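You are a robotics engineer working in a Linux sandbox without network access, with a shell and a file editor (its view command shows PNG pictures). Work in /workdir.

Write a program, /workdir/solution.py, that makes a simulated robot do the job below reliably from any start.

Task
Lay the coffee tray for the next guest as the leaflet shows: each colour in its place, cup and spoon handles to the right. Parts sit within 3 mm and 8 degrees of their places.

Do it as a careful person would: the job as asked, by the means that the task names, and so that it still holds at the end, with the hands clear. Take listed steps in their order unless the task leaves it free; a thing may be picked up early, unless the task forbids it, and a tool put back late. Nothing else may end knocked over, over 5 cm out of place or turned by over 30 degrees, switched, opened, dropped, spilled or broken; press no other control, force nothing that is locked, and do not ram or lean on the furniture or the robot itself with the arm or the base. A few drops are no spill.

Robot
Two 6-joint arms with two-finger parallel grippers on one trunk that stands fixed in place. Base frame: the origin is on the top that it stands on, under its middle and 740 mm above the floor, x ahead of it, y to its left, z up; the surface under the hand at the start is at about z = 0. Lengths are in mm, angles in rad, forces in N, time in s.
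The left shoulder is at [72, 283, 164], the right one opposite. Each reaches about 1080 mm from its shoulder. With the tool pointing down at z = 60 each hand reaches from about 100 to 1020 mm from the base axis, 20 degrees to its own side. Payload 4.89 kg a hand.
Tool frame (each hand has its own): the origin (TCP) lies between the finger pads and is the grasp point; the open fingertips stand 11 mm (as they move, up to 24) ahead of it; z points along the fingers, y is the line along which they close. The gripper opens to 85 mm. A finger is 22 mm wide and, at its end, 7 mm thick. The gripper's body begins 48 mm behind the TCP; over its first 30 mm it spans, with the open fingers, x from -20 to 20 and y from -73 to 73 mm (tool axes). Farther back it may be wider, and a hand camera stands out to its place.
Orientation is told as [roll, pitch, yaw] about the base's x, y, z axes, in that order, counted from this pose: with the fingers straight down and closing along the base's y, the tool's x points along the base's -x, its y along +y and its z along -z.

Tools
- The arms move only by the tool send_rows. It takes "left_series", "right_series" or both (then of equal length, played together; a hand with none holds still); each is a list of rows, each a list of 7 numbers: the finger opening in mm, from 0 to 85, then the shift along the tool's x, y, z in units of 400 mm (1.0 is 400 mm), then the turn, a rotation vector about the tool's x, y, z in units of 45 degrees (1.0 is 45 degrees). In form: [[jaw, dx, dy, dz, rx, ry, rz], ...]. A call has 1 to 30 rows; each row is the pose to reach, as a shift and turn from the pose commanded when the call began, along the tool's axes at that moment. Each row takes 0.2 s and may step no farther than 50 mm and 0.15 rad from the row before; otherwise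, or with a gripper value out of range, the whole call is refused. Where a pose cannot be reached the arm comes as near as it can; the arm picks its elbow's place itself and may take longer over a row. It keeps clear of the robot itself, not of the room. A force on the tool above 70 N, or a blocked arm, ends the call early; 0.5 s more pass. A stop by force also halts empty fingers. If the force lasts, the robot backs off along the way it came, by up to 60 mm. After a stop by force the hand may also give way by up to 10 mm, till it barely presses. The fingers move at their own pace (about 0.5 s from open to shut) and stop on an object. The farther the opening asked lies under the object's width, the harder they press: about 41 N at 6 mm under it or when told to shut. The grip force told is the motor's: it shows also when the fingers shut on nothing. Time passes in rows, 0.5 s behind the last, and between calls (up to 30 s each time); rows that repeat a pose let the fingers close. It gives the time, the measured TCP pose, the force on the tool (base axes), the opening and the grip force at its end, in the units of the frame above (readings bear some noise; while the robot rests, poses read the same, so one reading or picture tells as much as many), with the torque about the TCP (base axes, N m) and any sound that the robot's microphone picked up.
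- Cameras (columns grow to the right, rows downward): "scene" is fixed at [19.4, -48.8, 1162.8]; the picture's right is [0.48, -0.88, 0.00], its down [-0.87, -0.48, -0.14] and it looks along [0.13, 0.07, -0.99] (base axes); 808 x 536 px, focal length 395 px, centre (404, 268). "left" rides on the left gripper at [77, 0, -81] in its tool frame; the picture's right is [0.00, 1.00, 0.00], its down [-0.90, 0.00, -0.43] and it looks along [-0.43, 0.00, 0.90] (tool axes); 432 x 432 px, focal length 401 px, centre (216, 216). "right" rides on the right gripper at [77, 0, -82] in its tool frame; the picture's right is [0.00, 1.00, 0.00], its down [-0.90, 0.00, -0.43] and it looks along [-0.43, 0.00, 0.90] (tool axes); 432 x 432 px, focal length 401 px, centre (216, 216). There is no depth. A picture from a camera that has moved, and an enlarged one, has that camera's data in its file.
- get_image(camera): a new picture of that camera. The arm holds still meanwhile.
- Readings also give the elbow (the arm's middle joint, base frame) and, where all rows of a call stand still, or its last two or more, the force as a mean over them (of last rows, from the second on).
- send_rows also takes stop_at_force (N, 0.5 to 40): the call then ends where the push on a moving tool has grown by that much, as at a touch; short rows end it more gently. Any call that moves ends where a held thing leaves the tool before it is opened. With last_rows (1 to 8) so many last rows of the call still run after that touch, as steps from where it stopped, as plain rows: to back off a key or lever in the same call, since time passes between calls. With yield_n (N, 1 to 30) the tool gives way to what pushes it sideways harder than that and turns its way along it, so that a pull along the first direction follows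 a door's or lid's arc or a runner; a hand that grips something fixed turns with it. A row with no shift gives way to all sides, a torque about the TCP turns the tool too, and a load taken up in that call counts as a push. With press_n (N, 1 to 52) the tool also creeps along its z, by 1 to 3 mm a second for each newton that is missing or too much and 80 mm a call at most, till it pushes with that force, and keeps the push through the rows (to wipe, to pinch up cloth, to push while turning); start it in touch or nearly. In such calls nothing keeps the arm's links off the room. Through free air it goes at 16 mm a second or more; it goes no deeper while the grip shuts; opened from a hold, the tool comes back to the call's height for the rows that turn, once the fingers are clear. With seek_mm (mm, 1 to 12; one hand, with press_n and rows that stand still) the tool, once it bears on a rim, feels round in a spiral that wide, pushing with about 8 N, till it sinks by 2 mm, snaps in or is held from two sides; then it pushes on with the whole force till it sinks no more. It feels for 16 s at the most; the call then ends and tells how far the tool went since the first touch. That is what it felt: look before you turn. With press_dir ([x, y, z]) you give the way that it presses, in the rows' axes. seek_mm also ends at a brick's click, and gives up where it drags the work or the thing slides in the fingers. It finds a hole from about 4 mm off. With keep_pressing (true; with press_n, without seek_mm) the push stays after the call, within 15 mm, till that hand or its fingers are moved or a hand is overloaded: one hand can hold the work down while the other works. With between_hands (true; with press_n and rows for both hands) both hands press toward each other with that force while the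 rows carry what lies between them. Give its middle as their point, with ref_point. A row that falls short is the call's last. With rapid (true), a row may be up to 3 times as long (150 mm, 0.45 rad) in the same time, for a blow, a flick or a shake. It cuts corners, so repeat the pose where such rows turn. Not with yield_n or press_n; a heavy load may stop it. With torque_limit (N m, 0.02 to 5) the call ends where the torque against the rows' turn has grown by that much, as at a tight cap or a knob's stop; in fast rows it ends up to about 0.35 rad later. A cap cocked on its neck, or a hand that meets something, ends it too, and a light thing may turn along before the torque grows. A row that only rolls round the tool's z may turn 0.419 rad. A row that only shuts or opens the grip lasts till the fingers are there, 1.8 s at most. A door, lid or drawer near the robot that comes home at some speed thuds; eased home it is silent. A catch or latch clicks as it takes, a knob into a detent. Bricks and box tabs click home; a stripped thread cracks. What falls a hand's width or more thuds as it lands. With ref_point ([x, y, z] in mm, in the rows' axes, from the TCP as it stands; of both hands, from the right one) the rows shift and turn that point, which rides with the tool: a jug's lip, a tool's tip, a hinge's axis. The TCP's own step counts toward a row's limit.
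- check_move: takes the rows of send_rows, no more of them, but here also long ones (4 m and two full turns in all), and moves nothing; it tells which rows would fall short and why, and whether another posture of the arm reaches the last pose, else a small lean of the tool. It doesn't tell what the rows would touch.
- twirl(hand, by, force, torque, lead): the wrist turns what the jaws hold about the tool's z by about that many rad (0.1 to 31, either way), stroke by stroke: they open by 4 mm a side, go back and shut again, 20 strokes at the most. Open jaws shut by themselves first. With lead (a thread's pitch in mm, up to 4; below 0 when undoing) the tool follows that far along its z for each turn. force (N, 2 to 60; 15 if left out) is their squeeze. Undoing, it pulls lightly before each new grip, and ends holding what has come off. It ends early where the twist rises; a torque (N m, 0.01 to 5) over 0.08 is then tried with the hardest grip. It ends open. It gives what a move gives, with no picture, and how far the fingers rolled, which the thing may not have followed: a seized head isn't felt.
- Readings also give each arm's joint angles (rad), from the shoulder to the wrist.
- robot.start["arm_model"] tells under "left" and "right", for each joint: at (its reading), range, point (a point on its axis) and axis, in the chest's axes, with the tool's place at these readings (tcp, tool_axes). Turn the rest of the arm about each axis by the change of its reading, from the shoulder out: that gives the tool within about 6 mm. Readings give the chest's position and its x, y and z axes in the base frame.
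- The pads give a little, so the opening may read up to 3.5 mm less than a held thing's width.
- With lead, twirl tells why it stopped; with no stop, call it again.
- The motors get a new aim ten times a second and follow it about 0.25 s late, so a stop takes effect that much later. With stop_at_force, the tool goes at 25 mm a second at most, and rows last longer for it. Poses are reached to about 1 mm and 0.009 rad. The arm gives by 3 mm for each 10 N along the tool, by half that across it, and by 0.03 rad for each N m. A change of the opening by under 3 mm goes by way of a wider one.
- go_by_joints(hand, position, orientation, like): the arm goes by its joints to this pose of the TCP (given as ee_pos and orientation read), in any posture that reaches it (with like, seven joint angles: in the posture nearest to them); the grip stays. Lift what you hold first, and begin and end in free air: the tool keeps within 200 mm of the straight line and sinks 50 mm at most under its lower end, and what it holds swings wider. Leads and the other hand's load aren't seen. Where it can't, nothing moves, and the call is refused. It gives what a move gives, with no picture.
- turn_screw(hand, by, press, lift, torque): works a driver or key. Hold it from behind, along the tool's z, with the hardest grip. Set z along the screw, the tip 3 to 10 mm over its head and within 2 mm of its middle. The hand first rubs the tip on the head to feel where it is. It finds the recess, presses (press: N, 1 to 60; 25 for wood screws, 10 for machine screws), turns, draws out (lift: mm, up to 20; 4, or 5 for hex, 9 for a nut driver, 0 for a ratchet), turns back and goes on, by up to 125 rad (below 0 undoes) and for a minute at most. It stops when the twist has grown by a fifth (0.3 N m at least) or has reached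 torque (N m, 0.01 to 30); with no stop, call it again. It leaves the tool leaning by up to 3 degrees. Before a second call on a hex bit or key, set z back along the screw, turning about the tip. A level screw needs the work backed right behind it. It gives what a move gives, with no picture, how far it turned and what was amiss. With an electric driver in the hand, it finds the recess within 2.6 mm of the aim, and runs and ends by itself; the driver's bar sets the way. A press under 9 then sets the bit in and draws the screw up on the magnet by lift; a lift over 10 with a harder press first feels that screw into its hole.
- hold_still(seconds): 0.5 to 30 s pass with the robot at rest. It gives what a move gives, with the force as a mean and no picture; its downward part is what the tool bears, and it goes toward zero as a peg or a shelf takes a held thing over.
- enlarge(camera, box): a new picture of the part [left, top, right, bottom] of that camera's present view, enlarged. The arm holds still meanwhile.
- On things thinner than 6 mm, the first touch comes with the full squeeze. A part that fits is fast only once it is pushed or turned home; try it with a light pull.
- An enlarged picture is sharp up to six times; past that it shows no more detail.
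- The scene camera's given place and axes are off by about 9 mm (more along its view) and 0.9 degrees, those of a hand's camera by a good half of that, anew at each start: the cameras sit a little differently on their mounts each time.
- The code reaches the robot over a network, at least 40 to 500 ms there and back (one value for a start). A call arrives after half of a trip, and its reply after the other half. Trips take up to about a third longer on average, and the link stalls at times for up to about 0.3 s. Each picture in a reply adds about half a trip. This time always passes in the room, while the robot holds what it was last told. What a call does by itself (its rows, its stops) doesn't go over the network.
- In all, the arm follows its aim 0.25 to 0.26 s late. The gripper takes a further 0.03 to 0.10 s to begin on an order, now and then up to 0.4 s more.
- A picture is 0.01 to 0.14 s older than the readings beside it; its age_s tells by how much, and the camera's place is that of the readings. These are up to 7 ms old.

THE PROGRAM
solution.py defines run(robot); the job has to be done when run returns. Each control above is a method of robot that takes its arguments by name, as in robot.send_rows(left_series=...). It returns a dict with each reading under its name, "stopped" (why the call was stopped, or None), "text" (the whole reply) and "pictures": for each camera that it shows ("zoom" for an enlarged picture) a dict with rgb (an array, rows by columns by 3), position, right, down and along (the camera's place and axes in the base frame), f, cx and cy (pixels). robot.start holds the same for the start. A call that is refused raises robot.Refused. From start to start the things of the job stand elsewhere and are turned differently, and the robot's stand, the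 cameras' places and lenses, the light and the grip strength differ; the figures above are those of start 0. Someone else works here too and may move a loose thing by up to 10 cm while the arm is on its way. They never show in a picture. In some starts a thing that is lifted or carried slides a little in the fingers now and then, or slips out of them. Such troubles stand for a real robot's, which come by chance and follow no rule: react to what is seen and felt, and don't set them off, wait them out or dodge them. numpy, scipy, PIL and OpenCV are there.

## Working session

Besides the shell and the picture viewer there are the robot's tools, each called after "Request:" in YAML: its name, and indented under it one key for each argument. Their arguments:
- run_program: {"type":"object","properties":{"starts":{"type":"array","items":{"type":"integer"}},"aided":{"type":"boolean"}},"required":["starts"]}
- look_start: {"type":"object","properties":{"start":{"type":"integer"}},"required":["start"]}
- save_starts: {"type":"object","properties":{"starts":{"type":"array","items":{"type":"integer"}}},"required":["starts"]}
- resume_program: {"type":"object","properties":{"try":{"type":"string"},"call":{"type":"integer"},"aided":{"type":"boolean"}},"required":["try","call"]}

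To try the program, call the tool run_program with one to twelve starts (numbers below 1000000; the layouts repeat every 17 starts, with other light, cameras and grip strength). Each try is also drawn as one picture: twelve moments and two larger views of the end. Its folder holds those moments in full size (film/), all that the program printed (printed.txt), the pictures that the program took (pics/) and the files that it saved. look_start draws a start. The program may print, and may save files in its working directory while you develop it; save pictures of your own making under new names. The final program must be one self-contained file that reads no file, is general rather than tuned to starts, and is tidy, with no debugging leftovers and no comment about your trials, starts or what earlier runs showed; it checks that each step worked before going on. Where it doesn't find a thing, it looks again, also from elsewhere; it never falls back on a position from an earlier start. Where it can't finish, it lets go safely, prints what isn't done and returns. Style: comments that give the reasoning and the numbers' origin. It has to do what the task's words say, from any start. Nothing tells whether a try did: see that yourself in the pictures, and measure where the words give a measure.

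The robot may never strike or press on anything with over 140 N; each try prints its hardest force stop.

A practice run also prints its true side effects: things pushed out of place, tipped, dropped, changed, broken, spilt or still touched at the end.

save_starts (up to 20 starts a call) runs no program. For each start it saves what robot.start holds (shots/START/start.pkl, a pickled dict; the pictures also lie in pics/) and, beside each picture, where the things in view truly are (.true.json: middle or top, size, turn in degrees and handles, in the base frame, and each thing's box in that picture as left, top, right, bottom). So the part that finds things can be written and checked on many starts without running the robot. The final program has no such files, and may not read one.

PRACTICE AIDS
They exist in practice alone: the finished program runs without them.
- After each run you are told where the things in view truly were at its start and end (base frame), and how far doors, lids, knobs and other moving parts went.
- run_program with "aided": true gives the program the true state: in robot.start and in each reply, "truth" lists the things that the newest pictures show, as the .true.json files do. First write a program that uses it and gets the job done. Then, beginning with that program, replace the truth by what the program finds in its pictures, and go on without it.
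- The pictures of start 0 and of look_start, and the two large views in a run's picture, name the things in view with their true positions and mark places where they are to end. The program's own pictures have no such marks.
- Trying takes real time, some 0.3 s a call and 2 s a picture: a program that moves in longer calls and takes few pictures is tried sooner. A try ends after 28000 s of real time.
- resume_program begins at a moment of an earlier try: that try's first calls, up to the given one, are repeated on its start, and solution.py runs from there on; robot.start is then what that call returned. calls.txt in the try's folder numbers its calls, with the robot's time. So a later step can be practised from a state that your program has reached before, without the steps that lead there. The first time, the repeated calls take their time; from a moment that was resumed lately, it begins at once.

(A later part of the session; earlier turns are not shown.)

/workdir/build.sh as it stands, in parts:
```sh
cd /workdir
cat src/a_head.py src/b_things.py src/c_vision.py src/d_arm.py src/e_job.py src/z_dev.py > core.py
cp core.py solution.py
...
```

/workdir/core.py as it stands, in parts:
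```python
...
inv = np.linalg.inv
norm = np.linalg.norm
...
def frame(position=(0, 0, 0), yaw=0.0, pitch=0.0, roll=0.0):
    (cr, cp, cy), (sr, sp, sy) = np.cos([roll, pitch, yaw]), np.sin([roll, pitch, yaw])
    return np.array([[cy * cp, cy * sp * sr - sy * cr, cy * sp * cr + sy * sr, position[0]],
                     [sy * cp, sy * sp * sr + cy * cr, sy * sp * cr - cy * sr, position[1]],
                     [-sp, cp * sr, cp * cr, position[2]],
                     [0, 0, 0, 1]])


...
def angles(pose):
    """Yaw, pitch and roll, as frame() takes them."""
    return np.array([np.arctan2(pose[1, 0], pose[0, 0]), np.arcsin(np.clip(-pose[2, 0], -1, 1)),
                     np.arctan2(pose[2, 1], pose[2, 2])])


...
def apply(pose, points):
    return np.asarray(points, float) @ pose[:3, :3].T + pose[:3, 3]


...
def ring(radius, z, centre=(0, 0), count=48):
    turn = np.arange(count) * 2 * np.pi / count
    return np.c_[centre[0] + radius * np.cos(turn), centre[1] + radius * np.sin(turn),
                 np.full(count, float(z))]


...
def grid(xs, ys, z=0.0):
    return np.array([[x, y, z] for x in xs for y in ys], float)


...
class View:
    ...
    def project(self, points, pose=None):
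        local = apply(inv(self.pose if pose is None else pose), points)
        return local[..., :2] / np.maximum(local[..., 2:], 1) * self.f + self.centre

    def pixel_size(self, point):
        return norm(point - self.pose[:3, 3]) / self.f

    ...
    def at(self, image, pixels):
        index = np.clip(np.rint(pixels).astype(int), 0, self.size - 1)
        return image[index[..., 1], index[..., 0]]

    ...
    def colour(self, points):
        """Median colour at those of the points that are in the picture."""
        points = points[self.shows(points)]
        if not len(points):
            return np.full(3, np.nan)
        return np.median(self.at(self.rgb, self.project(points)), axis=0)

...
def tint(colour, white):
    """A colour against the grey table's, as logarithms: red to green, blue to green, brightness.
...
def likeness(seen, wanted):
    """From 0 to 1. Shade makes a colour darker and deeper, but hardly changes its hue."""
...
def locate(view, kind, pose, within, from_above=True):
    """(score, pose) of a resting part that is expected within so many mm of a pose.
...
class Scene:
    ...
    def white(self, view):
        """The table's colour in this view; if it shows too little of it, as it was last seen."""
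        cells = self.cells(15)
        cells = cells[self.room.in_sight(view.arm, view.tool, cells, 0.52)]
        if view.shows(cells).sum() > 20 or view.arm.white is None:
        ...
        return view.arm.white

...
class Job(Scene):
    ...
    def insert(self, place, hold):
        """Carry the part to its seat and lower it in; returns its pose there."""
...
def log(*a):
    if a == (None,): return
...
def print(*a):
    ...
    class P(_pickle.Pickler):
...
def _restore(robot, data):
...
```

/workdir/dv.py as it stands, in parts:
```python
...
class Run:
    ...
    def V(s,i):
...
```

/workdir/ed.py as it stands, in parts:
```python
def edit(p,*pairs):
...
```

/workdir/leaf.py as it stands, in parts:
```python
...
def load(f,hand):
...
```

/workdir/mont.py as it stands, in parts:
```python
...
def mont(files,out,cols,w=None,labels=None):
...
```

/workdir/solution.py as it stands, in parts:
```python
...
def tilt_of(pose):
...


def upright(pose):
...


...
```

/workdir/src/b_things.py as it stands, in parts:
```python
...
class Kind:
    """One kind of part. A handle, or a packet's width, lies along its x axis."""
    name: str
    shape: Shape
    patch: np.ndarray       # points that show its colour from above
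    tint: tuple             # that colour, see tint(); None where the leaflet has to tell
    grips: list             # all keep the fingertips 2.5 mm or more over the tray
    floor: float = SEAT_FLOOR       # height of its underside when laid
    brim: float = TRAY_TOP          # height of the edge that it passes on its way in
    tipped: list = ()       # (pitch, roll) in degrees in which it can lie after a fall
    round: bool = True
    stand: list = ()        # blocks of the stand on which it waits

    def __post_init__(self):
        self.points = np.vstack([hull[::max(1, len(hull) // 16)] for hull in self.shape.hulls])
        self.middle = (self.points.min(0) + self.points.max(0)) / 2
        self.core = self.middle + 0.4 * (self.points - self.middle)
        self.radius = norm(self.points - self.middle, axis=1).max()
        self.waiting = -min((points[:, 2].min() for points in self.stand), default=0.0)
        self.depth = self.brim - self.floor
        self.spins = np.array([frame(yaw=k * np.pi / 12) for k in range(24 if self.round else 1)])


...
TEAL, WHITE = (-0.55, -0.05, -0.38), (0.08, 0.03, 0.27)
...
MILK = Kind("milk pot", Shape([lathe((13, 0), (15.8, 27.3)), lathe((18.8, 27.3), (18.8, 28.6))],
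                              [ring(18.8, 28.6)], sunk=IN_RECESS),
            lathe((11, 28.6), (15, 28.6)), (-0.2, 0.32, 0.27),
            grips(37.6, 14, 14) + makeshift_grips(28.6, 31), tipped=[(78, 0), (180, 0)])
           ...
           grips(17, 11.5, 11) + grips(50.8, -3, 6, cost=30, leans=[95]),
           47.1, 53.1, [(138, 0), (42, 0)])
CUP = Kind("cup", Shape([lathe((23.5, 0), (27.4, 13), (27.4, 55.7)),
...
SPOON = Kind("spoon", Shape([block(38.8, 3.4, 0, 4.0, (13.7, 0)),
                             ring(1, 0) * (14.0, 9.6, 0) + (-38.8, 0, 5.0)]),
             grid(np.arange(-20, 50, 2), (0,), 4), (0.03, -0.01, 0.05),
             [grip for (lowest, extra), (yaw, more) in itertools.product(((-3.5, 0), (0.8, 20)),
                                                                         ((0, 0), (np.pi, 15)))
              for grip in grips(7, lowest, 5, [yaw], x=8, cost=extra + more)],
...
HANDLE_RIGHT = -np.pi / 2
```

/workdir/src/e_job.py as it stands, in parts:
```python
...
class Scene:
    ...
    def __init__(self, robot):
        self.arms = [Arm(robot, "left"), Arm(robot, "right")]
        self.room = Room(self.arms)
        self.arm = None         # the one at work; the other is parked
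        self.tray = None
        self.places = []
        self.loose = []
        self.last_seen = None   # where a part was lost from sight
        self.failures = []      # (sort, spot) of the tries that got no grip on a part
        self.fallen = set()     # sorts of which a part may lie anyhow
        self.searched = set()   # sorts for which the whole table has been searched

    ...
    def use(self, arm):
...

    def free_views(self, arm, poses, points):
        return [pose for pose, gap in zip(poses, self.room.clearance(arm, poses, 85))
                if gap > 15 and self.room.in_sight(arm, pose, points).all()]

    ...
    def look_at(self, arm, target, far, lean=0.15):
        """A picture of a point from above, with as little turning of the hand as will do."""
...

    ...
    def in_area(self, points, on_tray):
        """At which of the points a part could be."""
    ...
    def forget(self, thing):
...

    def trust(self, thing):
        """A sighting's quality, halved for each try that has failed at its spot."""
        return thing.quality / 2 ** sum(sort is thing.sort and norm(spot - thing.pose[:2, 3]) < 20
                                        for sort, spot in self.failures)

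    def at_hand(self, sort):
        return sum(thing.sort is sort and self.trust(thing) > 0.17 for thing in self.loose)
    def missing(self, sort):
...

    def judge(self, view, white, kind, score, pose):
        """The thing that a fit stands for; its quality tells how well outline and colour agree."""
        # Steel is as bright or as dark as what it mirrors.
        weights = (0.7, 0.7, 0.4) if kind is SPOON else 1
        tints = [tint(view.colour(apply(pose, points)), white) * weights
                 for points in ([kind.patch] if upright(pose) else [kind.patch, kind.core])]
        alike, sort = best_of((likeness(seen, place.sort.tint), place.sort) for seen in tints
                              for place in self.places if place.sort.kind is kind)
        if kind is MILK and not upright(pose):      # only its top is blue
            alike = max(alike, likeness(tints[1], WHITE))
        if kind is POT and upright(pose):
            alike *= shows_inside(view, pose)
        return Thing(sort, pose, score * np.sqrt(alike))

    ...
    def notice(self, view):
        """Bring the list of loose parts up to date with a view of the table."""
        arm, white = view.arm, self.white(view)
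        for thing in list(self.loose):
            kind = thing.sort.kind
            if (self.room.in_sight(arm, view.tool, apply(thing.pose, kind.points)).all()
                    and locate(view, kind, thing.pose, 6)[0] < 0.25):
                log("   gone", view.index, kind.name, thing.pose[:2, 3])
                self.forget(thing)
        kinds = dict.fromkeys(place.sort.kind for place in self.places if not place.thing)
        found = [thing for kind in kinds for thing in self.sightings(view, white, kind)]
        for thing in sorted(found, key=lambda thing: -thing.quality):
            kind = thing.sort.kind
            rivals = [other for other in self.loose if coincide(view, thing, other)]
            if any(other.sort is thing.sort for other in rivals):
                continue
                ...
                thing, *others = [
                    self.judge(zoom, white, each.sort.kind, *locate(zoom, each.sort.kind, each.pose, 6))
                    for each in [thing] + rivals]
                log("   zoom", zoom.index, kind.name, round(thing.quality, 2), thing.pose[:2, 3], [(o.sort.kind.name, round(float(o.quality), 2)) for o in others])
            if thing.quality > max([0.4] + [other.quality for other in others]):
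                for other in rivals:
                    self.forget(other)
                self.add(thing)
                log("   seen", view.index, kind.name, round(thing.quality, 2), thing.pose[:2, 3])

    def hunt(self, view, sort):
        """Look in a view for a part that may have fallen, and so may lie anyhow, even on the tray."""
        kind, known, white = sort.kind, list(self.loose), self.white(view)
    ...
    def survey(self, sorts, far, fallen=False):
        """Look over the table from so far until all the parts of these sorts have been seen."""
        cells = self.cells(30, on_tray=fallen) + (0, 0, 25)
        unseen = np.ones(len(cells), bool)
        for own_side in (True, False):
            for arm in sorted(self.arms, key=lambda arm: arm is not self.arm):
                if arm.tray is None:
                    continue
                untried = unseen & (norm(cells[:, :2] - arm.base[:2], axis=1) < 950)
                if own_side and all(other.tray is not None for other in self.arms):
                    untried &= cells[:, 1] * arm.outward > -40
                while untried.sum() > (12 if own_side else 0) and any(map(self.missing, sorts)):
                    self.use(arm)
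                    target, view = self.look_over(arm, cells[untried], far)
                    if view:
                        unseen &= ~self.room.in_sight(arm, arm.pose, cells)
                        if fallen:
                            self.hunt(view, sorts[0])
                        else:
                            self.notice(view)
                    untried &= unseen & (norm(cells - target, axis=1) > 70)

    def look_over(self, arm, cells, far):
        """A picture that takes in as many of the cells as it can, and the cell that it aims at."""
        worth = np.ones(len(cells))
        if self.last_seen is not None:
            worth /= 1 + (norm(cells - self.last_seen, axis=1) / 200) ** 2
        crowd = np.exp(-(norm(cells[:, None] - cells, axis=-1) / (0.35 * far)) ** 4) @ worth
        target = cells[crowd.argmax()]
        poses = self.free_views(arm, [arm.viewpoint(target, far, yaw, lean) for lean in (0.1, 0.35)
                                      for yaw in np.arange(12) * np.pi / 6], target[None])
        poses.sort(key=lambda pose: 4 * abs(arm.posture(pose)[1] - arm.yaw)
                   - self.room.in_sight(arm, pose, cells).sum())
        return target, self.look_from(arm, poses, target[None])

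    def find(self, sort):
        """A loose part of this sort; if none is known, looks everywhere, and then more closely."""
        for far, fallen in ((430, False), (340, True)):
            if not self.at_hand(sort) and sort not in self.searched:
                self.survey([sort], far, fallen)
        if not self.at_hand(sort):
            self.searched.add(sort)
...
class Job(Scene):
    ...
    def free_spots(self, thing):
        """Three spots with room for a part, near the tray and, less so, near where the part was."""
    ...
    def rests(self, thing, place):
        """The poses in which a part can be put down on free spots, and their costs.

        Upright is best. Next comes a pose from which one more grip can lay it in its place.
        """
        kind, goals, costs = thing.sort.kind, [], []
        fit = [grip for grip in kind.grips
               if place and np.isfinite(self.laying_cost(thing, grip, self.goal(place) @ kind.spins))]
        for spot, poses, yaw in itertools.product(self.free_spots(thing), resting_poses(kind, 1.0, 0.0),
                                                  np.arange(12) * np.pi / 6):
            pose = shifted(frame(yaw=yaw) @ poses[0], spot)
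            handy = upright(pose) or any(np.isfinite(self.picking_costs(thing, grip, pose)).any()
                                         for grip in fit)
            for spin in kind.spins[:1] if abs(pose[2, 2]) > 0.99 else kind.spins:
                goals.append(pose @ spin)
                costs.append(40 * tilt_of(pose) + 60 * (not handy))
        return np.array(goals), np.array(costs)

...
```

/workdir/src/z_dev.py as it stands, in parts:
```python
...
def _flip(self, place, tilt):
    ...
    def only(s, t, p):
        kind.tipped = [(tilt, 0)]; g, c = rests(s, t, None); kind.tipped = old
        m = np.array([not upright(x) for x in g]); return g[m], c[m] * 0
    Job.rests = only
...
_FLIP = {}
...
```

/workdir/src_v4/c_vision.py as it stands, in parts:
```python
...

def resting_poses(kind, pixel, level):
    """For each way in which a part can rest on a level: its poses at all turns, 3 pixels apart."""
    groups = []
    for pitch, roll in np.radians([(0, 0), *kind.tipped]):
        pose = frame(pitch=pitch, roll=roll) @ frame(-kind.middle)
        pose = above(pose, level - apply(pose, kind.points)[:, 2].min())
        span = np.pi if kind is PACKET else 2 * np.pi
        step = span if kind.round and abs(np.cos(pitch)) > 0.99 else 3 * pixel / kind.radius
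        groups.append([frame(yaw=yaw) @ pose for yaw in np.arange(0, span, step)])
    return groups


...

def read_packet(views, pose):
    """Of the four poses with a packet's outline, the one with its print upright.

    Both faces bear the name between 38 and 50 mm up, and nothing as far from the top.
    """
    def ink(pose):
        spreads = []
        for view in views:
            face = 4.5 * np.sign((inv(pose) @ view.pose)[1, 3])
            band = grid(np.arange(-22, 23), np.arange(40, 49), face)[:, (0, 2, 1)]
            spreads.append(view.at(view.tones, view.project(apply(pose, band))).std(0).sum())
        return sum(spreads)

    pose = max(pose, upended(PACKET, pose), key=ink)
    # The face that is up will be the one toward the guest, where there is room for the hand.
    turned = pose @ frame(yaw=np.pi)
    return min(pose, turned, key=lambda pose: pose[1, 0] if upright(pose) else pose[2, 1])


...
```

```bash
cd /workdir && for s in 167 168; do echo "#### $s"; awk '/== capsule 2/{f=1} f' runs/036_start$s/dev.txt | grep -v "checkpoint\|stray\|SAYS" | sed 's/  */ /g; s/array//g' | cut -c1-150 | head -24; done; echo; grep -n "FLIP" runs/036_start*/dev.txt | cut -c10-120
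```

```text
#### 167
 263.3 == capsule 2
 271.1 plan right False 8.9 [120. -37. 0.]
 274.1 close 39 0.83 0.67 [ 190.15 -118.18 0. ] [0.43 0.11] -90.0 TRUE-est [-0.1 -0.8 0.7] yaw tilt 0
 279.8 grip 26.9 [ 0.28 -0.14 0.53]
 291.5 set down [124.8 40.1 19.3] 104
 294.9 FLIPPED 104 [143.51 7.82 18.88]
 298.5 zoom 41 capsule 0.27 [137.37 23. ] []
 298.5 zoom 42 capsule 0.19 [ 88.34 -95.83] [('milk pot', 0.97)]
 298.5 lead 40 0.77 [137.09 19.13 23.78] 104
 320.5 examined 43 44 0.87 [143.77 8.27 18.24] [-60. 76. 180.] TRUE-est [-0.8 -0.3 0.2] yaw tilt 104
 330.7 plan right False 40.0 [120. -31. -0.]
 333.3 close 45 0.94 0.79 [143.53 8.05 18.24] [-0.24 -0.22] -59.0 TRUE-est [-0.4 0.1 0.2] yaw tilt 104
 340.1 grip 36.6 [-0.03 -0.03 -0.31]
 351.3 set down [96. 70.1 33.5] 179
 354.7 FLIPPED 180 [95.99 60.72 29.19]
 357.1 seen 46 milk pot 0.67 [96.09 61.37]
 357.1 zoom 47 capsule 0.19 [94.83 64.72] [('milk pot', 0.56)]
 376.4 zoom 49 capsule 0.28 [92.38 68.5 ] [('milk pot', 0.4)]
 376.4 zoom 50 capsule 0.21 [ 179.56 -203.6 ] [('milk pot', 0.96)]
 376.4 zoom 51 capsule 0.14 [ 90.85 -85.75] [('milk pot', 0.97)]
 407.3 zoom 56 capsule 0.32 [90.33 66.3 ] [('milk pot', 0.46)]
 407.3 zoom 57 capsule 0.26 [ 88.09 -96.01] [('milk pot', 0.83)]
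 442.9 zoom 61 capsule 0.34 [102.72 56.38] [('milk pot', 0.28)]
 501.5 zoom 68 capsule 0.21 [ 90.75 -97.27] [('milk pot', 0.92)]
#### 168
 603.7 == capsule 2
 612.1 plan right False 9.8 [-45. -37. 0.]
 615.1 close 110 0.8 0.71 [ 160.45 -260.35 0. ] [ 0.04 -0.12] -90.0 TRUE-est [ 0.6 -0.7 0.7] yaw tilt 0
 621.3 grip 26.8 [-0.53 0.07 0.14]
 652.2 set down [ -68. -138.9 19.4] 104
 655.9 FLIPPED 104 [ -30.01 -138.78 19.68]
 659.4 zoom 112 capsule 0.28 [ -46.04 -131. ] []
 659.4 lead 111 0.74 [ -43.28 -131. 23.78] 104
 680.5 examined 113 114 0.76 [ -30.62 -128.85 18.24] [ 8. 76. 180.] TRUE-est [ 0.4 -0.2 0.2] yaw tilt 104
 691.2 plan right False 40.7 [-172. -31. -0.]
 693.9 close 115 0.92 0.8 [ -30.37 -128.98 18.24] [ 0.24 -0.13] 7.1 TRUE-est [ 0.1 -0.3 0.2] yaw tilt 104
 701.1 grip 36.0 [0.15 0.44 0.17]
 720.4 set down [ -8.2 147.8 33.6] 180
 724.1 FLIPPED 180 [ -3.67 140.08 29.58]
 726.8 seen 116 milk pot 0.73 [ -4.02 140.56]
 726.8 zoom 117 capsule 0.0 [ -4.69 143.27] [('milk pot', 0.52)]
 745.8 zoom 119 spoon 0.25 [ 105.02 -320.88] []
 745.8 zoom 120 spoon 0.25 [ 66.97 -250.5 ] []
 756.0 zoom 122 spoon 0.28 [ 276.61 -273.7 ] []
 756.0 zoom 123 spoon 0.18 [ 223.45 -305.15] []
 764.1 zoom 125 capsule 0.35 [ -8.38 148.21] [('milk pot', 0.52)]
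 783.2 zoom 128 spoon 0.3 [ 389.82 -358.08] []
 783.2 zoom 129 spoon 0.28 [ 376.15 -466.41] []
 800.2 zoom 131 capsule 0.31 [ 1.25 134.94] [('milk pot', 0.42)]

start166/dev.txt:90: 337.1 FLIPPED 104 [  88.79 -170.38   20.37]
start166/dev.txt:99: 416.9 FLIPPED 180 [ 136.12 -119.5    30.22]
start166/dev.txt:164: 718.5 FLIP FAILED it is not where it was seen
start166/dev.txt:165: 725.8 FLIP FAILED neither hand can grip it
start166/dev.txt:199: 864.2 FLIPPED 110 [135.48  52.46  32.62]
start167/dev.txt:92: 294.9 FLIPPED 104 [143.51   7.82  18.88]
start167/dev.txt:102: 354.7 FLIPPED 180 [95.99 60.72 29.19]
start167/dev.txt:159: 995.2 FLIPPED 78 [136.51 -33.93  12.14]
start167/dev.txt:170:1076.2 FLIP FAILED neither hand can grip it
start167/dev.txt:195:1167.7 FLIP FAILED neither hand can grip it
start168/dev.txt:141: 655.9 FLIPPED 104 [ -30.01 -138.78   19.68]
start168/dev.txt:150: 724.1 FLIPPED 180 [ -3.67 140.08  29.58]
start168/dev.txt:223:1532.7 FLIPPED 78 [  70.33 -209.69    0.  ]
start168/dev.txt:229:1576.5 FLIP FAILED neither hand can grip it
start168/dev.txt:261:1740.7 FLIPPED 110 [-32.97 173.14  31.98]
start179/dev.txt:94: 271.2 FLIPPED 104 [ 166.41 -876.39   19.58]
start179/dev.txt:104: 328.8 FLIPPED 180 [ 126.57 -770.91   28.96]
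start179/dev.txt:182: 609.6 FLIPPED 78 [  45.81 -677.04   13.22]
start179/dev.txt:186: 635.6 FLIP FAILED neither hand can grip it
start179/dev.txt:211: 724.3 FLIP FAILED neither hand can grip it
```

```bash
cd /workdir && python3 - <<'EOF'
from dv import *
ims=[];lab=[]
for d,idx in (('167',[46,47,49]),('168',[116,117,125])):
    r=Run('runs/036_start'+d)
    for i in idx: ims.append(r.views[i]['picture']['rgb'].astype(np.uint8));lab.append('%s %d'%(d,i))
mont(ims,'v/up.png',6,260,lab)
EOF
awk '/== capsule 2/{f=1} f' runs/036_start168/dev.txt | grep -v "checkpoint\|stray\|SAYS\|zoom" | sed 's/  */ /g; s/array//g' | cut -c1-140 | sed -n '13,24p'; echo ...;  grep -A22 "== milk pot 1" runs/036_start168/dev.txt | grep -v "checkpoint\|stray\|SAYS\|zoom" | sed 's/  */ /g; s/array//g' | cut -c1-140 | head -14; echo; grep "== tea packet 1" runs/036_start168/dev.txt; sed -n '/FLIPPED 180/,/== capsule 3/p' runs/036_start179/dev.txt | grep -v "checkpoint\|stray\|SAYS" | sed 's/  */ /g; s/array//g' | cut -c1-140 | head -14
```

```text
 724.1 FLIPPED 180 [ -3.67 140.08 29.58]
 726.8 seen 116 milk pot 0.73 [ -4.02 140.56]
 800.2 seen 130 spoon 0.4 [157.17 313.26]
1305.5 MISHAP it was not found
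1305.5 == capsule 3
1321.7 plan right True 0.1 [-0. -0. 0.]
1324.7 close 171 0.89 0.78 [ 376.45 -424.71 0. ] [ 0.62 -1.2 ] -90.0 TRUE-est [ 0.5 -0.3 0.7] yaw tilt 0
1331.0 grip 27.6 [-0.65 0.11 -0.02]
1339.9 in hand 0.70 [ 0.1 0.4 -0. ] -0.0 | 0.76 [ 0.9 1.9 -0.7] -2.9 |
1339.9 held 172 0.7 [-0.38 0.13 0.02] [ 0. -0. -0.] 27.6 TRUE-est [-0.1 -0.4 -0.4] yaw tilt 0
1339.9 tray 0.77 [ 0.16 -0.12] -0.01
1344.1 over [ 0.12 0.53 11.18] [ 0.05 0.2 11.38]
...
1410.3 == milk pot 1
1430.7 plan left True 0.5 [-105. -0. 0.]
1433.6 close 177 0.78 0.4 [ -4.34 140.31 0. ] [-0.32 -0.25] -90.0 TRUE-est [ 75.3 -350.3 -0.3] yaw tilt 0
1439.4 grip 36.1 [0.66 0.18 0.31]
1446.7 in hand 0.59 [-0.1 -0.3 -0.1] -0.0 | 0.81 [ 4.8 -2.8 -4.4] -2.7 |
1446.7 held 178 0.81 [-5.62 -0.01 4.34] [-0. -2.7 -0. ] 36.1 TRUE-est [-185.7 -162.6 -36.4] yaw tilt 0
1450.3 in hand 0.80 [ 0.2 0.1 -0.1] -0.0 | 0.85 [0.3 0. 0.2] -2.3 |
1450.3 held 179 0.8 [-0.13 0.18 0.08] [-0. -0. 0.] 36.1 TRUE-est [-181.7 -164.7 -40.8] yaw tilt 0
1450.3 tray 0.9 [ 0.39 -0.1 ] 0.01
1454.9 over [-0.05 -0.32 11.42] [-0.02 -0.12 11.47]
1457.4 down [ 0.15 -0.62 3.12]
1463.7 tray 0.96 [ 0.21 -0.11] -0.01
1463.7 laid milk pot 1 180 0.96 0.56 [-0.54 -0.38] 0.0 TRUE-est [-181.4 -164.7 -9.8] yaw tilt 0
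1463.7 == milk pot 2

 443.4 == tea packet 1
 328.8 FLIPPED 180 [ 126.57 -770.91 28.96]
 331.2 zoom 44 capsule 0.22 [ 128.7 -774.52] []
 331.2 zoom 45 capsule 0.23 [ 55.25 -857.15] [('milk pot', 0.94)]
 331.2 lead 43 0.83 [ 127.06 -769.66 23.3 ] 180
 354.2 examined 46 47 0.83 [ 127.13 -771.46 28.6 ] [179. 0. 180.] 
 368.9 plan right False 112.2 [-76. 45. -0.]
 371.7 close 48 0.94 0.48 [ 127.19 -771.14 28.6 ] [0.06 0.32] 179.8 
 377.2 grip 36.3 [ 0.15 -0.23 -1.22]
 379.0 MISHAP! it cannot be laid as it is held
 390.2 set down [ 165.9 -834.4 29.3] 104
 396.5 zoom 50 capsule 0.27 [ 163.6 -853.78] []
 396.5 zoom 51 capsule 0.25 [ 52.07 -855.05] [('milk pot', 0.93)]
 396.5 lead 49 0.79 [ 166.13 -848.43 23.78] 104
 418.9 examined 52 53 0.85 [ 165.05 -836.82 18.24] [ 90. 76. 180.] TRUE-est [1. 0.7 0.2] yaw tilt 104
```

View /workdir/v/up.png

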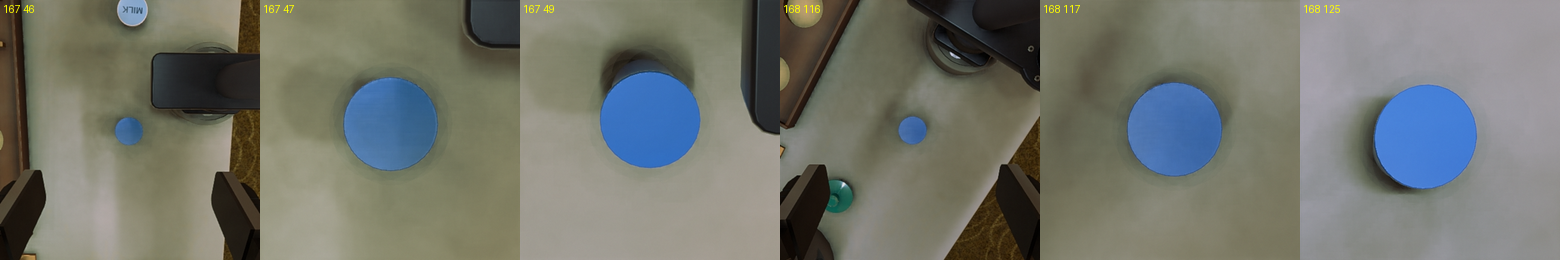

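```bash
cd /workdir && cat > t70.py <<'EOF'
from dv import *
import re,builtins;P=builtins.print
core.log=lambda *a:None
rows=[]
for d in sorted(glob.glob('runs/034_*'))+sorted(glob.glob('runs/036_*')):
    r=Run(d);txt=open(d+'/dev.txt').read()
    job=core._restore(None,r.L['states'][min(r.L['states'])]);job.arms=list(r.arms.values());job.room.arms=job.arms
    blue=job.places[4].sort.tint;ev=[]
    for m in re.finditer(r'seen (\d+) milk pot \S+ \[(.*?)\]',txt): ev.append((int(m[1]),frame(np.r_[np.array(m[2].split(),float),0])))
    for blk in re.findall(r'== milk pot \d\n(.*?)(?=== )',txt,re.S):
        for m in re.finditer(r'close (\d+) (0\.[6-9]\d*) \S+ \[(.*?)\]',blk):
            p=np.array(m[3].split(),float)
            if abs(p[2])<.1: ev.append((int(m[1]),frame(p)))
    for m in re.finditer(r'laid milk pot (\d) (\d+) 0\.[6-9]',txt):
        v=r.views[int(m[2])];ev.append((int(m[2]),v['tray']@job.places[6+int(m[1])].seat))
    if d.endswith('167'): ev+=[(i,frame((96.1,61.4,0))) for i in(47,49,56)]
    if d.endswith('168'): ev+=[(i,frame((-4,140.5,0))) for i in(117,125,131)]
    for i,pose in ev:
        v=r.V(i)
        for a in job.arms:
            if a.white is None:
                a.white=job.white(r.V(next(k for k in r.idx('survey') if r.views[k]['arm']==a.name))) if any(r.views[k]['arm']==a.name for k in r.idx('survey')) else None
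        v=r.V(i);t=tint(v.colour(apply(pose,MILK.patch)),job.white(v))
        rows.append((likeness(t,blue)/max(likeness(t,MILK.tint),1e-9),d[-3:],i,t,likeness(t,MILK.tint),likeness(t,blue),blue))
rows.sort(key=lambda r:-r[0]);P(len(rows))
for x in rows[:22]: P('%.2f'%x[0],*x[1:4],'%.2f %.2f'%x[4:6],x[6])
EOF
python3 t70.py; grep -n "spoon" runs/036_start168/dev.txt | sed 's/  */ /g' | cut -c1-100 | awk '$0 ~ /\[ ?1[5-9][0-9]\./ || /seen/' | head -12
```

```text
141
4.00 167 49 [-0.52  0.49 -0.24] 0.24 0.97 [-0.5   0.43 -0.32]
3.28 168 218 [-0.71  0.7   0.19] 0.09 0.30 [-0.47  0.4  -0.36]
3.07 168 177 [-0.35  0.43 -0.6 ] 0.26 0.79 [-0.47  0.4  -0.36]
2.80 167 56 [-0.47  0.45 -0.22] 0.34 0.96 [-0.5   0.43 -0.32]
2.48 168 125 [-0.46  0.37 -0.13] 0.34 0.85 [-0.47  0.4  -0.36]
1.42 167 46 [-0.39  0.49 -0.15] 0.55 0.77 [-0.5   0.43 -0.32]
1.34 166 70 [-0.22  0.06 -0.32] 0.23 0.31 [-0.48  0.37 -0.31]
1.28 167 47 [-0.41  0.5  -0.07] 0.56 0.71 [-0.5   0.43 -0.32]
1.22 168 131 [-0.37  0.35 -0.08] 0.60 0.73 [-0.47  0.4  -0.36]
1.18 168 180 [-0.54  0.63  0.13] 0.33 0.38 [-0.47  0.4  -0.36]
0.87 168 117 [-0.38  0.5  -0.01] 0.65 0.57 [-0.47  0.4  -0.36]
0.86 168 116 [-0.38  0.53 -0.03] 0.62 0.53 [-0.47  0.4  -0.36]
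0.82 179 66 [-0.19  0.1  -0.2 ] 0.39 0.32 [-0.47  0.4  -0.3 ]
0.76 168 186 [-0.03  0.05 -0.42] 0.16 0.12 [-0.47  0.4  -0.36]
0.74 168 181 [-0.11  0.03 -0.28] 0.23 0.17 [-0.47  0.4  -0.36]
0.74 166 64 [-0.17  0.08 -0.16] 0.37 0.27 [-0.48  0.37 -0.31]
0.73 167 96 [-0.17  0.1  -0.28] 0.35 0.26 [-0.5   0.43 -0.32]
0.70 179 63 [-0.24  0.18 -0.06] 0.63 0.44 [-0.47  0.4  -0.3 ]
0.67 142 47 [-0.17  0.07 -0.17] 0.34 0.22 [-0.5  0.4 -0.3]
0.66 167 99 [-0.2   0.2  -0.19] 0.59 0.39 [-0.5   0.43 -0.32]
0.65 167 108 [-0.19  0.11 -0.19] 0.41 0.27 [-0.5   0.43 -0.32]
0.65 153 52 [-0.02  0.09 -0.4 ] 0.20 0.13 [-0.46  0.44 -0.35]
12: 101.3 zoom 16 spoon 0.79 [192.96 313.56] []
13: 101.3 seen 15 spoon 0.79 [192.96 313.56]
36: 140.6 zoom 31 spoon 0.24 [ 153.12 -298.33] []
60: 242.6 zoom 63 spoon 0.29 [157.4 312.53] []
64: 300.6 zoom 72 spoon 0.27 [ 150.28 -299.15] []
161: 800.2 zoom 132 spoon 0.4 [157.17 313.26] []
162: 800.2 seen 130 spoon 0.4 [157.17 313.26]
```

```bash
cd /workdir && python3 - <<'EOF'
s=open('t70.py').read()
s=s[:s.index("        rows.append(")]+'''        pts=apply(pose,grid(*[np.arange(-9,9.1,1.0)]*2,28.6));g=v.at(v.tones,v.project(pts))[:,1]
        lo,hi=np.percentile(g,(8,75));px=v.pixel_size(pose[:3,3])
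        cap=(d[-3:] in('167','168') and abs(pose[1,3]-(61 if d[-3:]=='167' else 140))<6) or (d[-3:]=='168' and i in(180,218))
        rows.append((1-lo/hi,np.hypot(*t[:2]),d[-3:],i,px,cap))
rows.sort()
for x in rows[:22]: P('ink %.2f chroma %.2f'%x[:2],x[2],x[3],'px %.2f'%x[4],'CAPSULE' if x[5] else '')
P('by chroma');rows.sort(key=lambda r:-r[1])
for x in [r for r in rows if not r[5]][:5]: P('ink %.2f chroma %.2f'%x[:2],x[2],x[3],'px %.2f'%x[4])
'''
open('t71.py','w').write(s)
EOF
python3 t71.py
python3 - <<'EOF'
import sys;sys.path.insert(0,'/workdir')
from dv import *
r=Run('/workdir/runs/036_start168');ims=[];lab=[]
for i in (15,16,62,63,130,132): ims.append(r.views[i]['picture']['rgb'].astype(np.uint8));lab.append(i)
mont(ims,'/workdir/v/sp.png',6,260,lab)
EOF
```

```text
ink 0.01 chroma 0.51 168 131 px 0.25 CAPSULE
ink 0.01 chroma 1.00 168 218 px 0.85 CAPSULE
ink 0.01 chroma 0.72 167 49 px 0.25 CAPSULE
ink 0.02 chroma 0.60 168 125 px 0.25 CAPSULE
ink 0.02 chroma 0.65 167 56 px 0.25 CAPSULE
ink 0.04 chroma 0.62 168 117 px 0.25 CAPSULE
ink 0.04 chroma 0.64 168 256 px 0.56 
ink 0.04 chroma 0.65 168 116 px 0.86 CAPSULE
ink 0.05 chroma 0.23 150 24 px 1.21 
ink 0.05 chroma 0.83 168 180 px 0.56 CAPSULE
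ink 0.06 chroma 0.55 168 177 px 0.38 CAPSULE
ink 0.07 chroma 0.65 167 47 px 0.26 CAPSULE
ink 0.08 chroma 0.62 167 46 px 0.86 CAPSULE
ink 0.09 chroma 0.26 146 24 px 1.29 
ink 0.10 chroma 0.28 167 99 px 0.40 CAPSULE
ink 0.10 chroma 0.23 152 52 px 0.83 
ink 0.11 chroma 0.15 142 25 px 1.20 
ink 0.11 chroma 0.16 166 69 px 0.82 
ink 0.11 chroma 0.28 179 23 px 1.27 
ink 0.12 chroma 0.35 150 50 px 0.88 
ink 0.13 chroma 0.25 144 83 px 0.63 
ink 0.13 chroma 0.36 150 20 px 1.34 
by chroma
ink 0.04 chroma 0.64 168 256 px 0.56
ink 0.26 chroma 0.52 145 44 px 0.59
ink 0.25 chroma 0.49 145 47 px 0.59
ink 0.25 chroma 0.46 179 97 px 0.59
ink 0.17 chroma 0.45 146 24 px 1.27
```

View /workdir/v/sp.png

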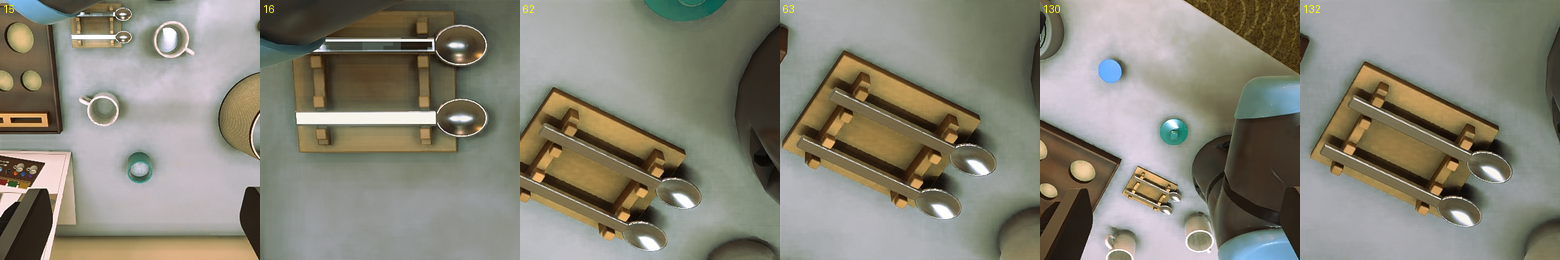

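```bash
cd /workdir && cat > t72.py <<'EOF'
from dv import *
import re,builtins;P=builtins.print
core.log=lambda *a:None
rows=[]
for d in sorted(glob.glob('runs/02[57]_*')+glob.glob('runs/034_*')+glob.glob('runs/036_*'))[int(sys.argv[1])::2]:
    if not os.path.exists(d+'/log.pkl'): continue
    txt=open(d+'/dev.txt').read();r=Run(d)
    if not r.L['states']: continue
    job=core._restore(None,r.L['states'][min(r.L['states'])]);job.arms=list(r.arms.values());job.room.arms=job.arms
    for m in re.finditer(r'zoom (\d+) spoon (\S+) \[(.*?)\]',txt):
        i=int(m[1]);p=np.array(m[3].split(),float);j=i
        while 'enlarge' in r.views[j]['caller']: j-=1
        v=r.V(j);w=job.white(v);z=r.V(i)
        s,pose=locate(z,SPOON,frame((*p,SPOON.waiting),angles(job.tray)[0]+HANDLE_RIGHT),6)
        rel=apply(inv(job.tray),pose[:3,3]);true=abs(rel[1]-273)<12 and min(abs(rel[0]+99),abs(rel[0]+63))<6
        t=tint(z.colour(apply(pose,SPOON.patch)),w);bowl=tint(z.colour(apply(pose,ring(1,0)*(9,6,0)+(-38.8,0,4))),w)
        rows.append((true,float(m[2]),s,likeness(t*(.7,.7,.4),SPOON.tint),likeness(bowl*(.7,.7,.4),SPOON.tint),t,d[-3:],i,rel[:2].round()))
pickle.dump(rows,open('sp%s.pkl'%sys.argv[1],'wb'))
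EOF
(OMP_NUM_THREADS=1 python3 t72.py 0 &) ; OMP_NUM_THREADS=1 python3 t72.py 1; sleep 20; python3 - <<'EOF'
import pickle,numpy as np
np.set_printoptions(precision=2,suppress=True)
R=pickle.load(open('/workdir/sp0.pkl','rb'))+pickle.load(open('/workdir/sp1.pkl','rb'))
T=sorted([r for r in R if r[0]],key=lambda r:r[1]);F=sorted([r for r in R if not r[0]],key=lambda r:-r[2])
print(len(T),len(F))
for r in T[:10]+F[:8]: print(r[0],'q %.2f score %.2f handle %.2f bowl %.2f'%r[1:5],*r[5:])
print('true scores',np.percentile([r[2] for r in T],(0,5,25,50)),'false q max',max(r[1] for r in F))
EOF
```

```text
85 142
True q 0.11 score 0.42 handle 0.15 bowl 0.38 [ 0.09 -0.35 -0.79] 138 59 [-66. 272.]
True q 0.18 score 0.47 handle 0.24 bowl 0.37 [ 0.06 -0.32 -0.46] 138 56 [-60. 273.]
True q 0.20 score 0.35 handle 0.47 bowl 0.81 [ 0.12 -0.18 -0.73] 110 18 [-103.  261.]
True q 0.21 score 0.71 handle 0.52 bowl 0.43 [ 0.03 -0.22 -0.21] 179 17 [-63. 273.]
True q 0.29 score 0.39 handle 0.35 bowl 0.53 [ 0.1  -0.27 -0.47] 168 63 [-98. 272.]
True q 0.32 score 0.57 handle 0.34 bowl 0.32 [ 0.03 -0.27 -0.49] 138 26 [-98. 274.]
True q 0.40 score 0.57 handle 0.42 bowl 0.44 [ 0.04 -0.24 -0.5 ] 168 132 [-99. 273.]
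True q 0.43 score 0.66 handle 0.51 bowl 0.38 [ 0.04 -0.22 -0.31] 179 18 [-63. 272.]
True q 0.45 score 0.55 handle 0.61 bowl 0.54 [ 0.1  -0.17 -0.4 ] 107 25 [-98. 273.]
True q 0.48 score 0.62 handle 0.61 bowl 0.57 [ 0.06 -0.17 -0.47] 104 24 [-98. 272.]
False q 0.65 score 0.76 handle 0.89 bowl 0.61 [-0.02  0.01 -0.21] 104 78 [-171. -108.]
False q 0.30 score 0.52 handle 0.33 bowl 0.00 [ 0.21 -0.15 -0.98] 179 10 [-116. -128.]
False q 0.15 score 0.50 handle 0.27 bowl 0.32 [ 0.17 -0.19 -1.14] 138 27 [-115.  -75.]
False q 0.14 score 0.46 handle 0.36 bowl 0.43 [ 0.15 -0.17 -1.  ] 141 26 [-116. -100.]
False q 0.26 score 0.46 handle 0.35 bowl 0.43 [ 0.16 -0.16 -1.04] 141 25 [-116. -101.]
False q 0.12 score 0.44 handle 0.28 bowl 0.31 [ 0.17 -0.2  -1.09] 138 28 [-115.  -88.]
False q 0.32 score 0.43 handle 0.56 bowl 0.84 [ 0.07 -0.22 -0.05] 168 33 [ -32. -313.]
False q 0.31 score 0.42 handle 0.55 bowl 0.86 [ 0.07 -0.22 -0.03] 168 73 [ -32. -314.]
true scores [0.35 0.55 0.77 0.84] false q max 0.65
```

```bash
cd /workdir && python3 - <<'EOF'
from dv import *
import builtins;P=builtins.print
ims=[];lab=[]
for d,idx in (('027_start138',(26,56,59)),('025_start110',(18,)),('036_start179',(17,))):
    r=Run('runs/'+d)
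    for i in idx:
        ims.append(r.views[i]['picture']['rgb'].astype(np.uint8));lab.append('%s %d'%(d[-3:],i))
        v=r.V(i);P(d,i,(v.pose[:3,3]-apply(list(r.tray.values())[0],(-80,273,15))).round())
mont(ims,'v/sp.png',5,300,lab)
EOF
grep -n "spoon" runs/027_start138/dev.txt | sed 's/  */ /g' | cut -c1-80 | awk '$0 ~ /\[ ?2[0-9][0-9]\..* [23][0-9][0-9]/ || /seen|==/' | head -12; grep "== tea packet 1" runs/02[57]*/dev.txt runs/034*/dev.txt | sed 's/.*start//; s/.dev.txt://; s/==.*//' | awk '$2>200{printf "%s:%s ",$1,$2}'
```

```text
027_start138 26 [-220. -260.  460.]
027_start138 56 [-247. -185.  368.]
027_start138 59 [-247. -185.  368.]
025_start110 18 [387.  61. 451.]
036_start179 17 [-213.   57.  461.]
14: 95.6 zoom 16 spoon 0.72 [292.97 313.73] []
15: 95.6 seen 15 spoon 0.72 [292.97 313.73]
23: 107.2 gone 23 spoon [292.97 313.73]
28: 107.2 zoom 26 spoon 0.32 [258.14 314.84] []
51: 224.4 zoom 51 spoon 0.16 [228.52 204.3 ] []
53: 252.0 zoom 56 spoon 0.18 [295.26 314.72] []
56: 252.0 zoom 59 spoon 0.11 [286.77 307.56] []
57: 252.0 zoom 60 spoon 0.09 [236.99 294.6 ] []
60: 263.5 zoom 64 spoon 0.81 [256.82 313.86] []
61: 263.5 seen 63 spoon 0.81 [256.82 313.86]
62: 263.5 zoom 65 spoon 0.74 [292.79 313.87] []
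63: 263.5 seen 63 spoon 0.74 [292.79 313.87]
138:263.5 
```

View /workdir/v/sp.png

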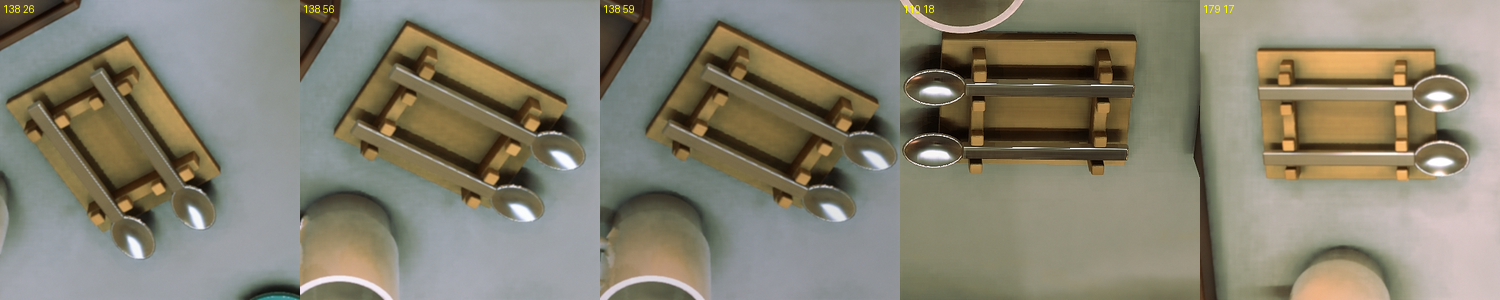

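```bash
cd /workdir && python3 - <<'EOF'
from ed import edit
edit('src/c_vision.py',
'''def read_packet(views, pose):
''','''def shows_print(view, milk):
    """Whether a milk pot's top shows its name; light and shade alone vary by less than a tenth."""
    pixels = view.project(apply(milk, grid(*[np.arange(-9, 10)] * 2, 28.6)))
    dark, light = np.percentile(view.at(view.tones, pixels)[:, 1], (8, 75))
    return dark < 0.88 * light


def read_packet(views, pose):
''')
edit('src/e_job.py',
'''        self.last_seen = None ''','''        self.doubts = []        # sightings that a view did not bear out
        self.last_seen = None ''',
'''    def free_views(self, arm, poses, points):
''','''    def arms_for(self, thing):
        """The calibrated arms, the nearer one first; a change of arms counts as 150 mm."""
        return sorted((arm for arm in self.arms if arm.tray is not None),
                      key=lambda arm: norm(thing.pose[:2, 3] - arm.base[:2]) - 150 * (arm is self.arm))

    def free_views(self, arm, poses, points):
''',
'''        kind = thing.sort.kind
        arms = sorted((arm for arm in self.arms if arm.tray is not None),
                      key=lambda arm: norm(thing.pose[:2, 3] - arm.base[:2]) - 150 * (arm is self.arm))
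''','''        kind, arms = thing.sort.kind, self.arms_for(thing)
''',
'''            alike = max(alike, likeness(tints[1], WHITE))
''','''            alike = max(alike, likeness(tints[1], WHITE))
        elif kind is MILK and self.fallen:          # a capsule on its head is deeper blue, and blank
            alike *= norm(tints[0][:2]) < 0.45 or shows_print(view, pose)
''',
'''thing.pose[:2, 3])
                self.forget(thing)
        kinds =''','''thing.pose[:2, 3])
                self.forget(thing)
                self.doubts.append(thing)
        kinds =''',
'''                log("   seen", view.index, kind.name, round(thing.quality, 2), thing.pose[:2, 3])
''','''                log("   seen", view.index, kind.name, round(thing.quality, 2), thing.pose[:2, 3])
            elif not rivals:
                self.doubts.append(thing)
''',
'''                    untried &= unseen & (norm(cells - target, axis=1) > 70)
''','''                    untried &= unseen & (norm(cells - target, axis=1) > 70)
        self.look_again(sorts)

    def look_again(self, sorts):
        """Look straight down on the best doubtful sightings of parts that are still missing.

        Seen aslant, a spoon mirrors the tan wall and blends with its wooden stand.
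        """
        spots = []
        for thing in sorted(self.doubts, key=lambda thing: -thing.quality):
            spot = thing.pose[:3, 3]
            if (thing.sort in sorts and self.missing(thing.sort) and self.in_area(spot[None], False)[0]
                    and len(spots) < 4 and all(norm(spot - other) > 60 for other in spots)):
                spots.append(spot)
                log("   doubt", thing.sort.kind.name, round(thing.quality, 2), spot)
                self.use(self.arms_for(thing)[0])
                view = self.look_at(self.arm, spot, 340)
                if view:
                    self.notice(view)
        self.doubts = []
''')
EOF
sh build.sh; for s in 166 168; do sed -n '/FLIPPED 110/,/== cup 1/p' runs/036_start$s/dev.txt | grep -v "checkpoint\|SAYS\|in hand\| tray " | sed 's/  */ /g; s/array//g' | cut -c1-130 | head -22; echo; done; sed -n '/== milk pot 2/,/FLIP FAILED neither/p' runs/036_start166/dev.txt | sed 's/  */ /g; s/array//g' | cut -c1-130 | head
```

```text
 864.2 FLIPPED 110 [135.48 52.46 32.62]
 868.3 zoom 78 lid 0.48 [143.07 27.99] []
 868.3 seen 77 lid 0.48 [143.07 27.99]
 868.3 lead 77 0.77 [137.99 30.26 22.61] 138
 906.4 stray ['0.82 t138 z0', '0.78 t136 z-2', '0.77 t136 z-2', '0.76 t135 z-1']
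 906.4 examined 79 80 0.74 [144.4 34.04 23.54] [ 47. 42. 180.] TRUE-est [0.7 0.5 0.4] yaw tilt 138
 932.1 seen 81 lid 0.67 [138.63 26.74]
 932.1 lead 81 0.88 [142.36 34.75 22.61] 138
 968.6 stray ['0.56 t42 z0', '0.55 t42 z-3', '0.54 t42 z0', '0.53 t138 z0']
 968.6 examined 82 83 0.55 [143.23 33.37 14.05] [-145. 42. 0.] TRUE-est [ 3.1 -0.2 -10. ] yaw tilt 138
 968.6 MISHAP neither hand can grip it
 993.9 plan right True 8.0 [-145. 12. 0.]
 996.6 close 84 0.48 0.43 [144.63 34.31 14.05] [1.4 0.94] -142.9 TRUE-est [ 1.5 -0.9 -10. ] yaw tilt 138
1000.9 MISHAP! the fingers touched something
1007.5 seen 85 lid 0.73 [137.9 32.55]
1007.5 lead 85 0.82 [139.16 31.42 22.61] 138
1049.1 stray ['0.93 t138 z0', '0.87 t44 z-3', '0.87 t44 z-3', '0.87 t44 z-2']
1049.1 examined 86 87 0.86 [142.19 37.91 23.54] [ 56. 42. 180.] TRUE-est [0.9 0.4 0.4] yaw tilt 138
1049.1 MISHAP the fingers touched something
1085.6 plan right False 97.4 [ 57. -43. 14.]
1088.2 close 88 0.49 0.32 [141.63 36.43 23.54] [-0.56 -1.48] 56.9 TRUE-est [1.2 2.1 0.4] yaw tilt 138
1095.1 grip 50.9 [ 0.02 -0.2 0.26]

1740.7 FLIPPED 110 [-32.97 173.14 31.98]
1744.2 seen 193 lid 0.72 [-51.09 180.67]
1744.2 lead 193 0.76 [-41.98 176.67 32.97] 42
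1777.7 stray ['0.93 t138 z0', '0.88 t42 z0', '0.87 t43 z-2', '0.86 t43 z-2']
1777.7 examined 194 195 0.87 [-43.84 177.6 23.54] [-22. 42. 180.] TRUE-est [0.1 0. 0.4] yaw tilt 138
1818.3 plan left False 81.1 [-22. -43. 0.]
1820.9 close 196 0.58 0.37 [-44.33 177.85 23.54] [-0.49 0.25] -24.1 TRUE-est [ 0.5 -0.5 0.4] yaw tilt 138
1827.7 grip 49.9 [-0.19 -0.53 -0.14]
1829.4 MISHAP! it cannot be laid as it is held
1842.6 set down [ 49.4 131.4 28.2] 42
1849.4 seen 197 lid 0.83 [ 44.51 134.13]
1849.4 lead 197 0.83 [ 44.51 134.13 13.35] 0
1882.2 stray ['0.85 t0 z0', '0.84 t0 z0', '0.80 t4 z-0', '0.80 t4 z-0']
1882.2 examined 198 199 0.83 [ 44.23 134.16 0. ] [-1. -0. 0.] TRUE-est [-0.2 -0.2 0.7] yaw tilt 0
1882.2 MISHAP it cannot be laid as it is held
1896.7 plan left True 0.1 [-91. -0. 0.]
1899.7 close 200 0.74 0.66 [ 44.15 134.25 0. ] [-0.08 0.09] -0.5 TRUE-est [-0.2 -0.3 0.7] yaw tilt 0
1905.2 grip 16.7 [ 0.15 0.24 -0.81]
1912.7 held 201 0.71 [-0.06 0.1 -0.12] [-0. -0. -0.] 16.7 TRUE-est [-0.3 0.4 0.3] yaw tilt 0
1916.9 over [0.17 0.53 9.62] [0.07 0.21 9.24]
1919.9 down [ 0.57 -0.37 -0.98]
1926.0 laid lid 202 0.93 0.91 [ 0.09 -0.06] 0.0 TRUE-est [ 0.3 -0.1 -0.5] yaw tilt 0

 707.0 == milk pot 2
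 707.0 checkpoint 306
 715.2 plan right False 2.2 [-0. -8. 0.]
 718.5 close 67 0.0 0.0 [ 537.36 -369.55 0. ] [0. 0.] -90.0 TRUE-est [-71.4 -6.4 -0.3] yaw tilt 0
 718.5 FLIP FAILED it is not where it was seen
 725.8 FLIP FAILED neither hand can grip it
```

```bash
cd /workdir && python3 - <<'EOF'
from ed import edit
edit('src/b_things.py',
'''    round: bool = True
''','''    teetering: list = ()    # the same, from which it settles upright when let go
    round: bool = True
''',
'''47.1, 53.1, [(138, 0), (42, 0)])''','''47.1, 53.1, [(138, 0)], [(42, 0)])''')
edit('src/c_vision.py',
'''def resting_poses(kind, pixel, level):
''','''def resting_poses(kind, pixel, level, more=()):
''',
'''np.radians([(0, 0), *kind.tipped])''','''np.radians([(0, 0), *kind.tipped, *more])''')
edit('src/e_job.py',
'''        for spot, poses, yaw in itertools.product(self.free_spots(thing), resting_poses(kind, 1.0, 0.0),
                                                  np.arange(12) * np.pi / 6):
''','''        ways = resting_poses(kind, 1.0, 0.0, kind.teetering)
        for spot, poses, yaw in itertools.product(self.free_spots(thing), ways, np.arange(12) * np.pi / 6):
''')
edit('src/z_dev.py','''m = np.array([not upright(x) for x in g])''','''m = np.array([tilt_of(x) > 1 for x in g])''')
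EOF
sh build.sh; cat >> solution.py <<'EOF'
_FLIP.update({'capsule 2': [104, 180], 'milk pot 2': [78, 160], 'lid': [110]})
EOF
python3 - <<'EOF'
import re,glob
for d in sorted(glob.glob('/workdir/runs/036_*')):
    t=open(d+'/dev.txt').read()
    print(d[-3:],'descents',len(re.findall(r'  down \[',t)),'laid',len(re.findall(r'  held ',t)),'seeks',len(re.findall(' seek ',t)),re.findall(r'TRAY MOVED \[(.*?)\]',t))
EOF
```

```text
166 descents 15 laid 16 seeks 0 []
167 descents 17 laid 14 seeks 0 []
168 descents 17 laid 15 seeks 1 []
179 descents 20 laid 15 seeks 1 []
```

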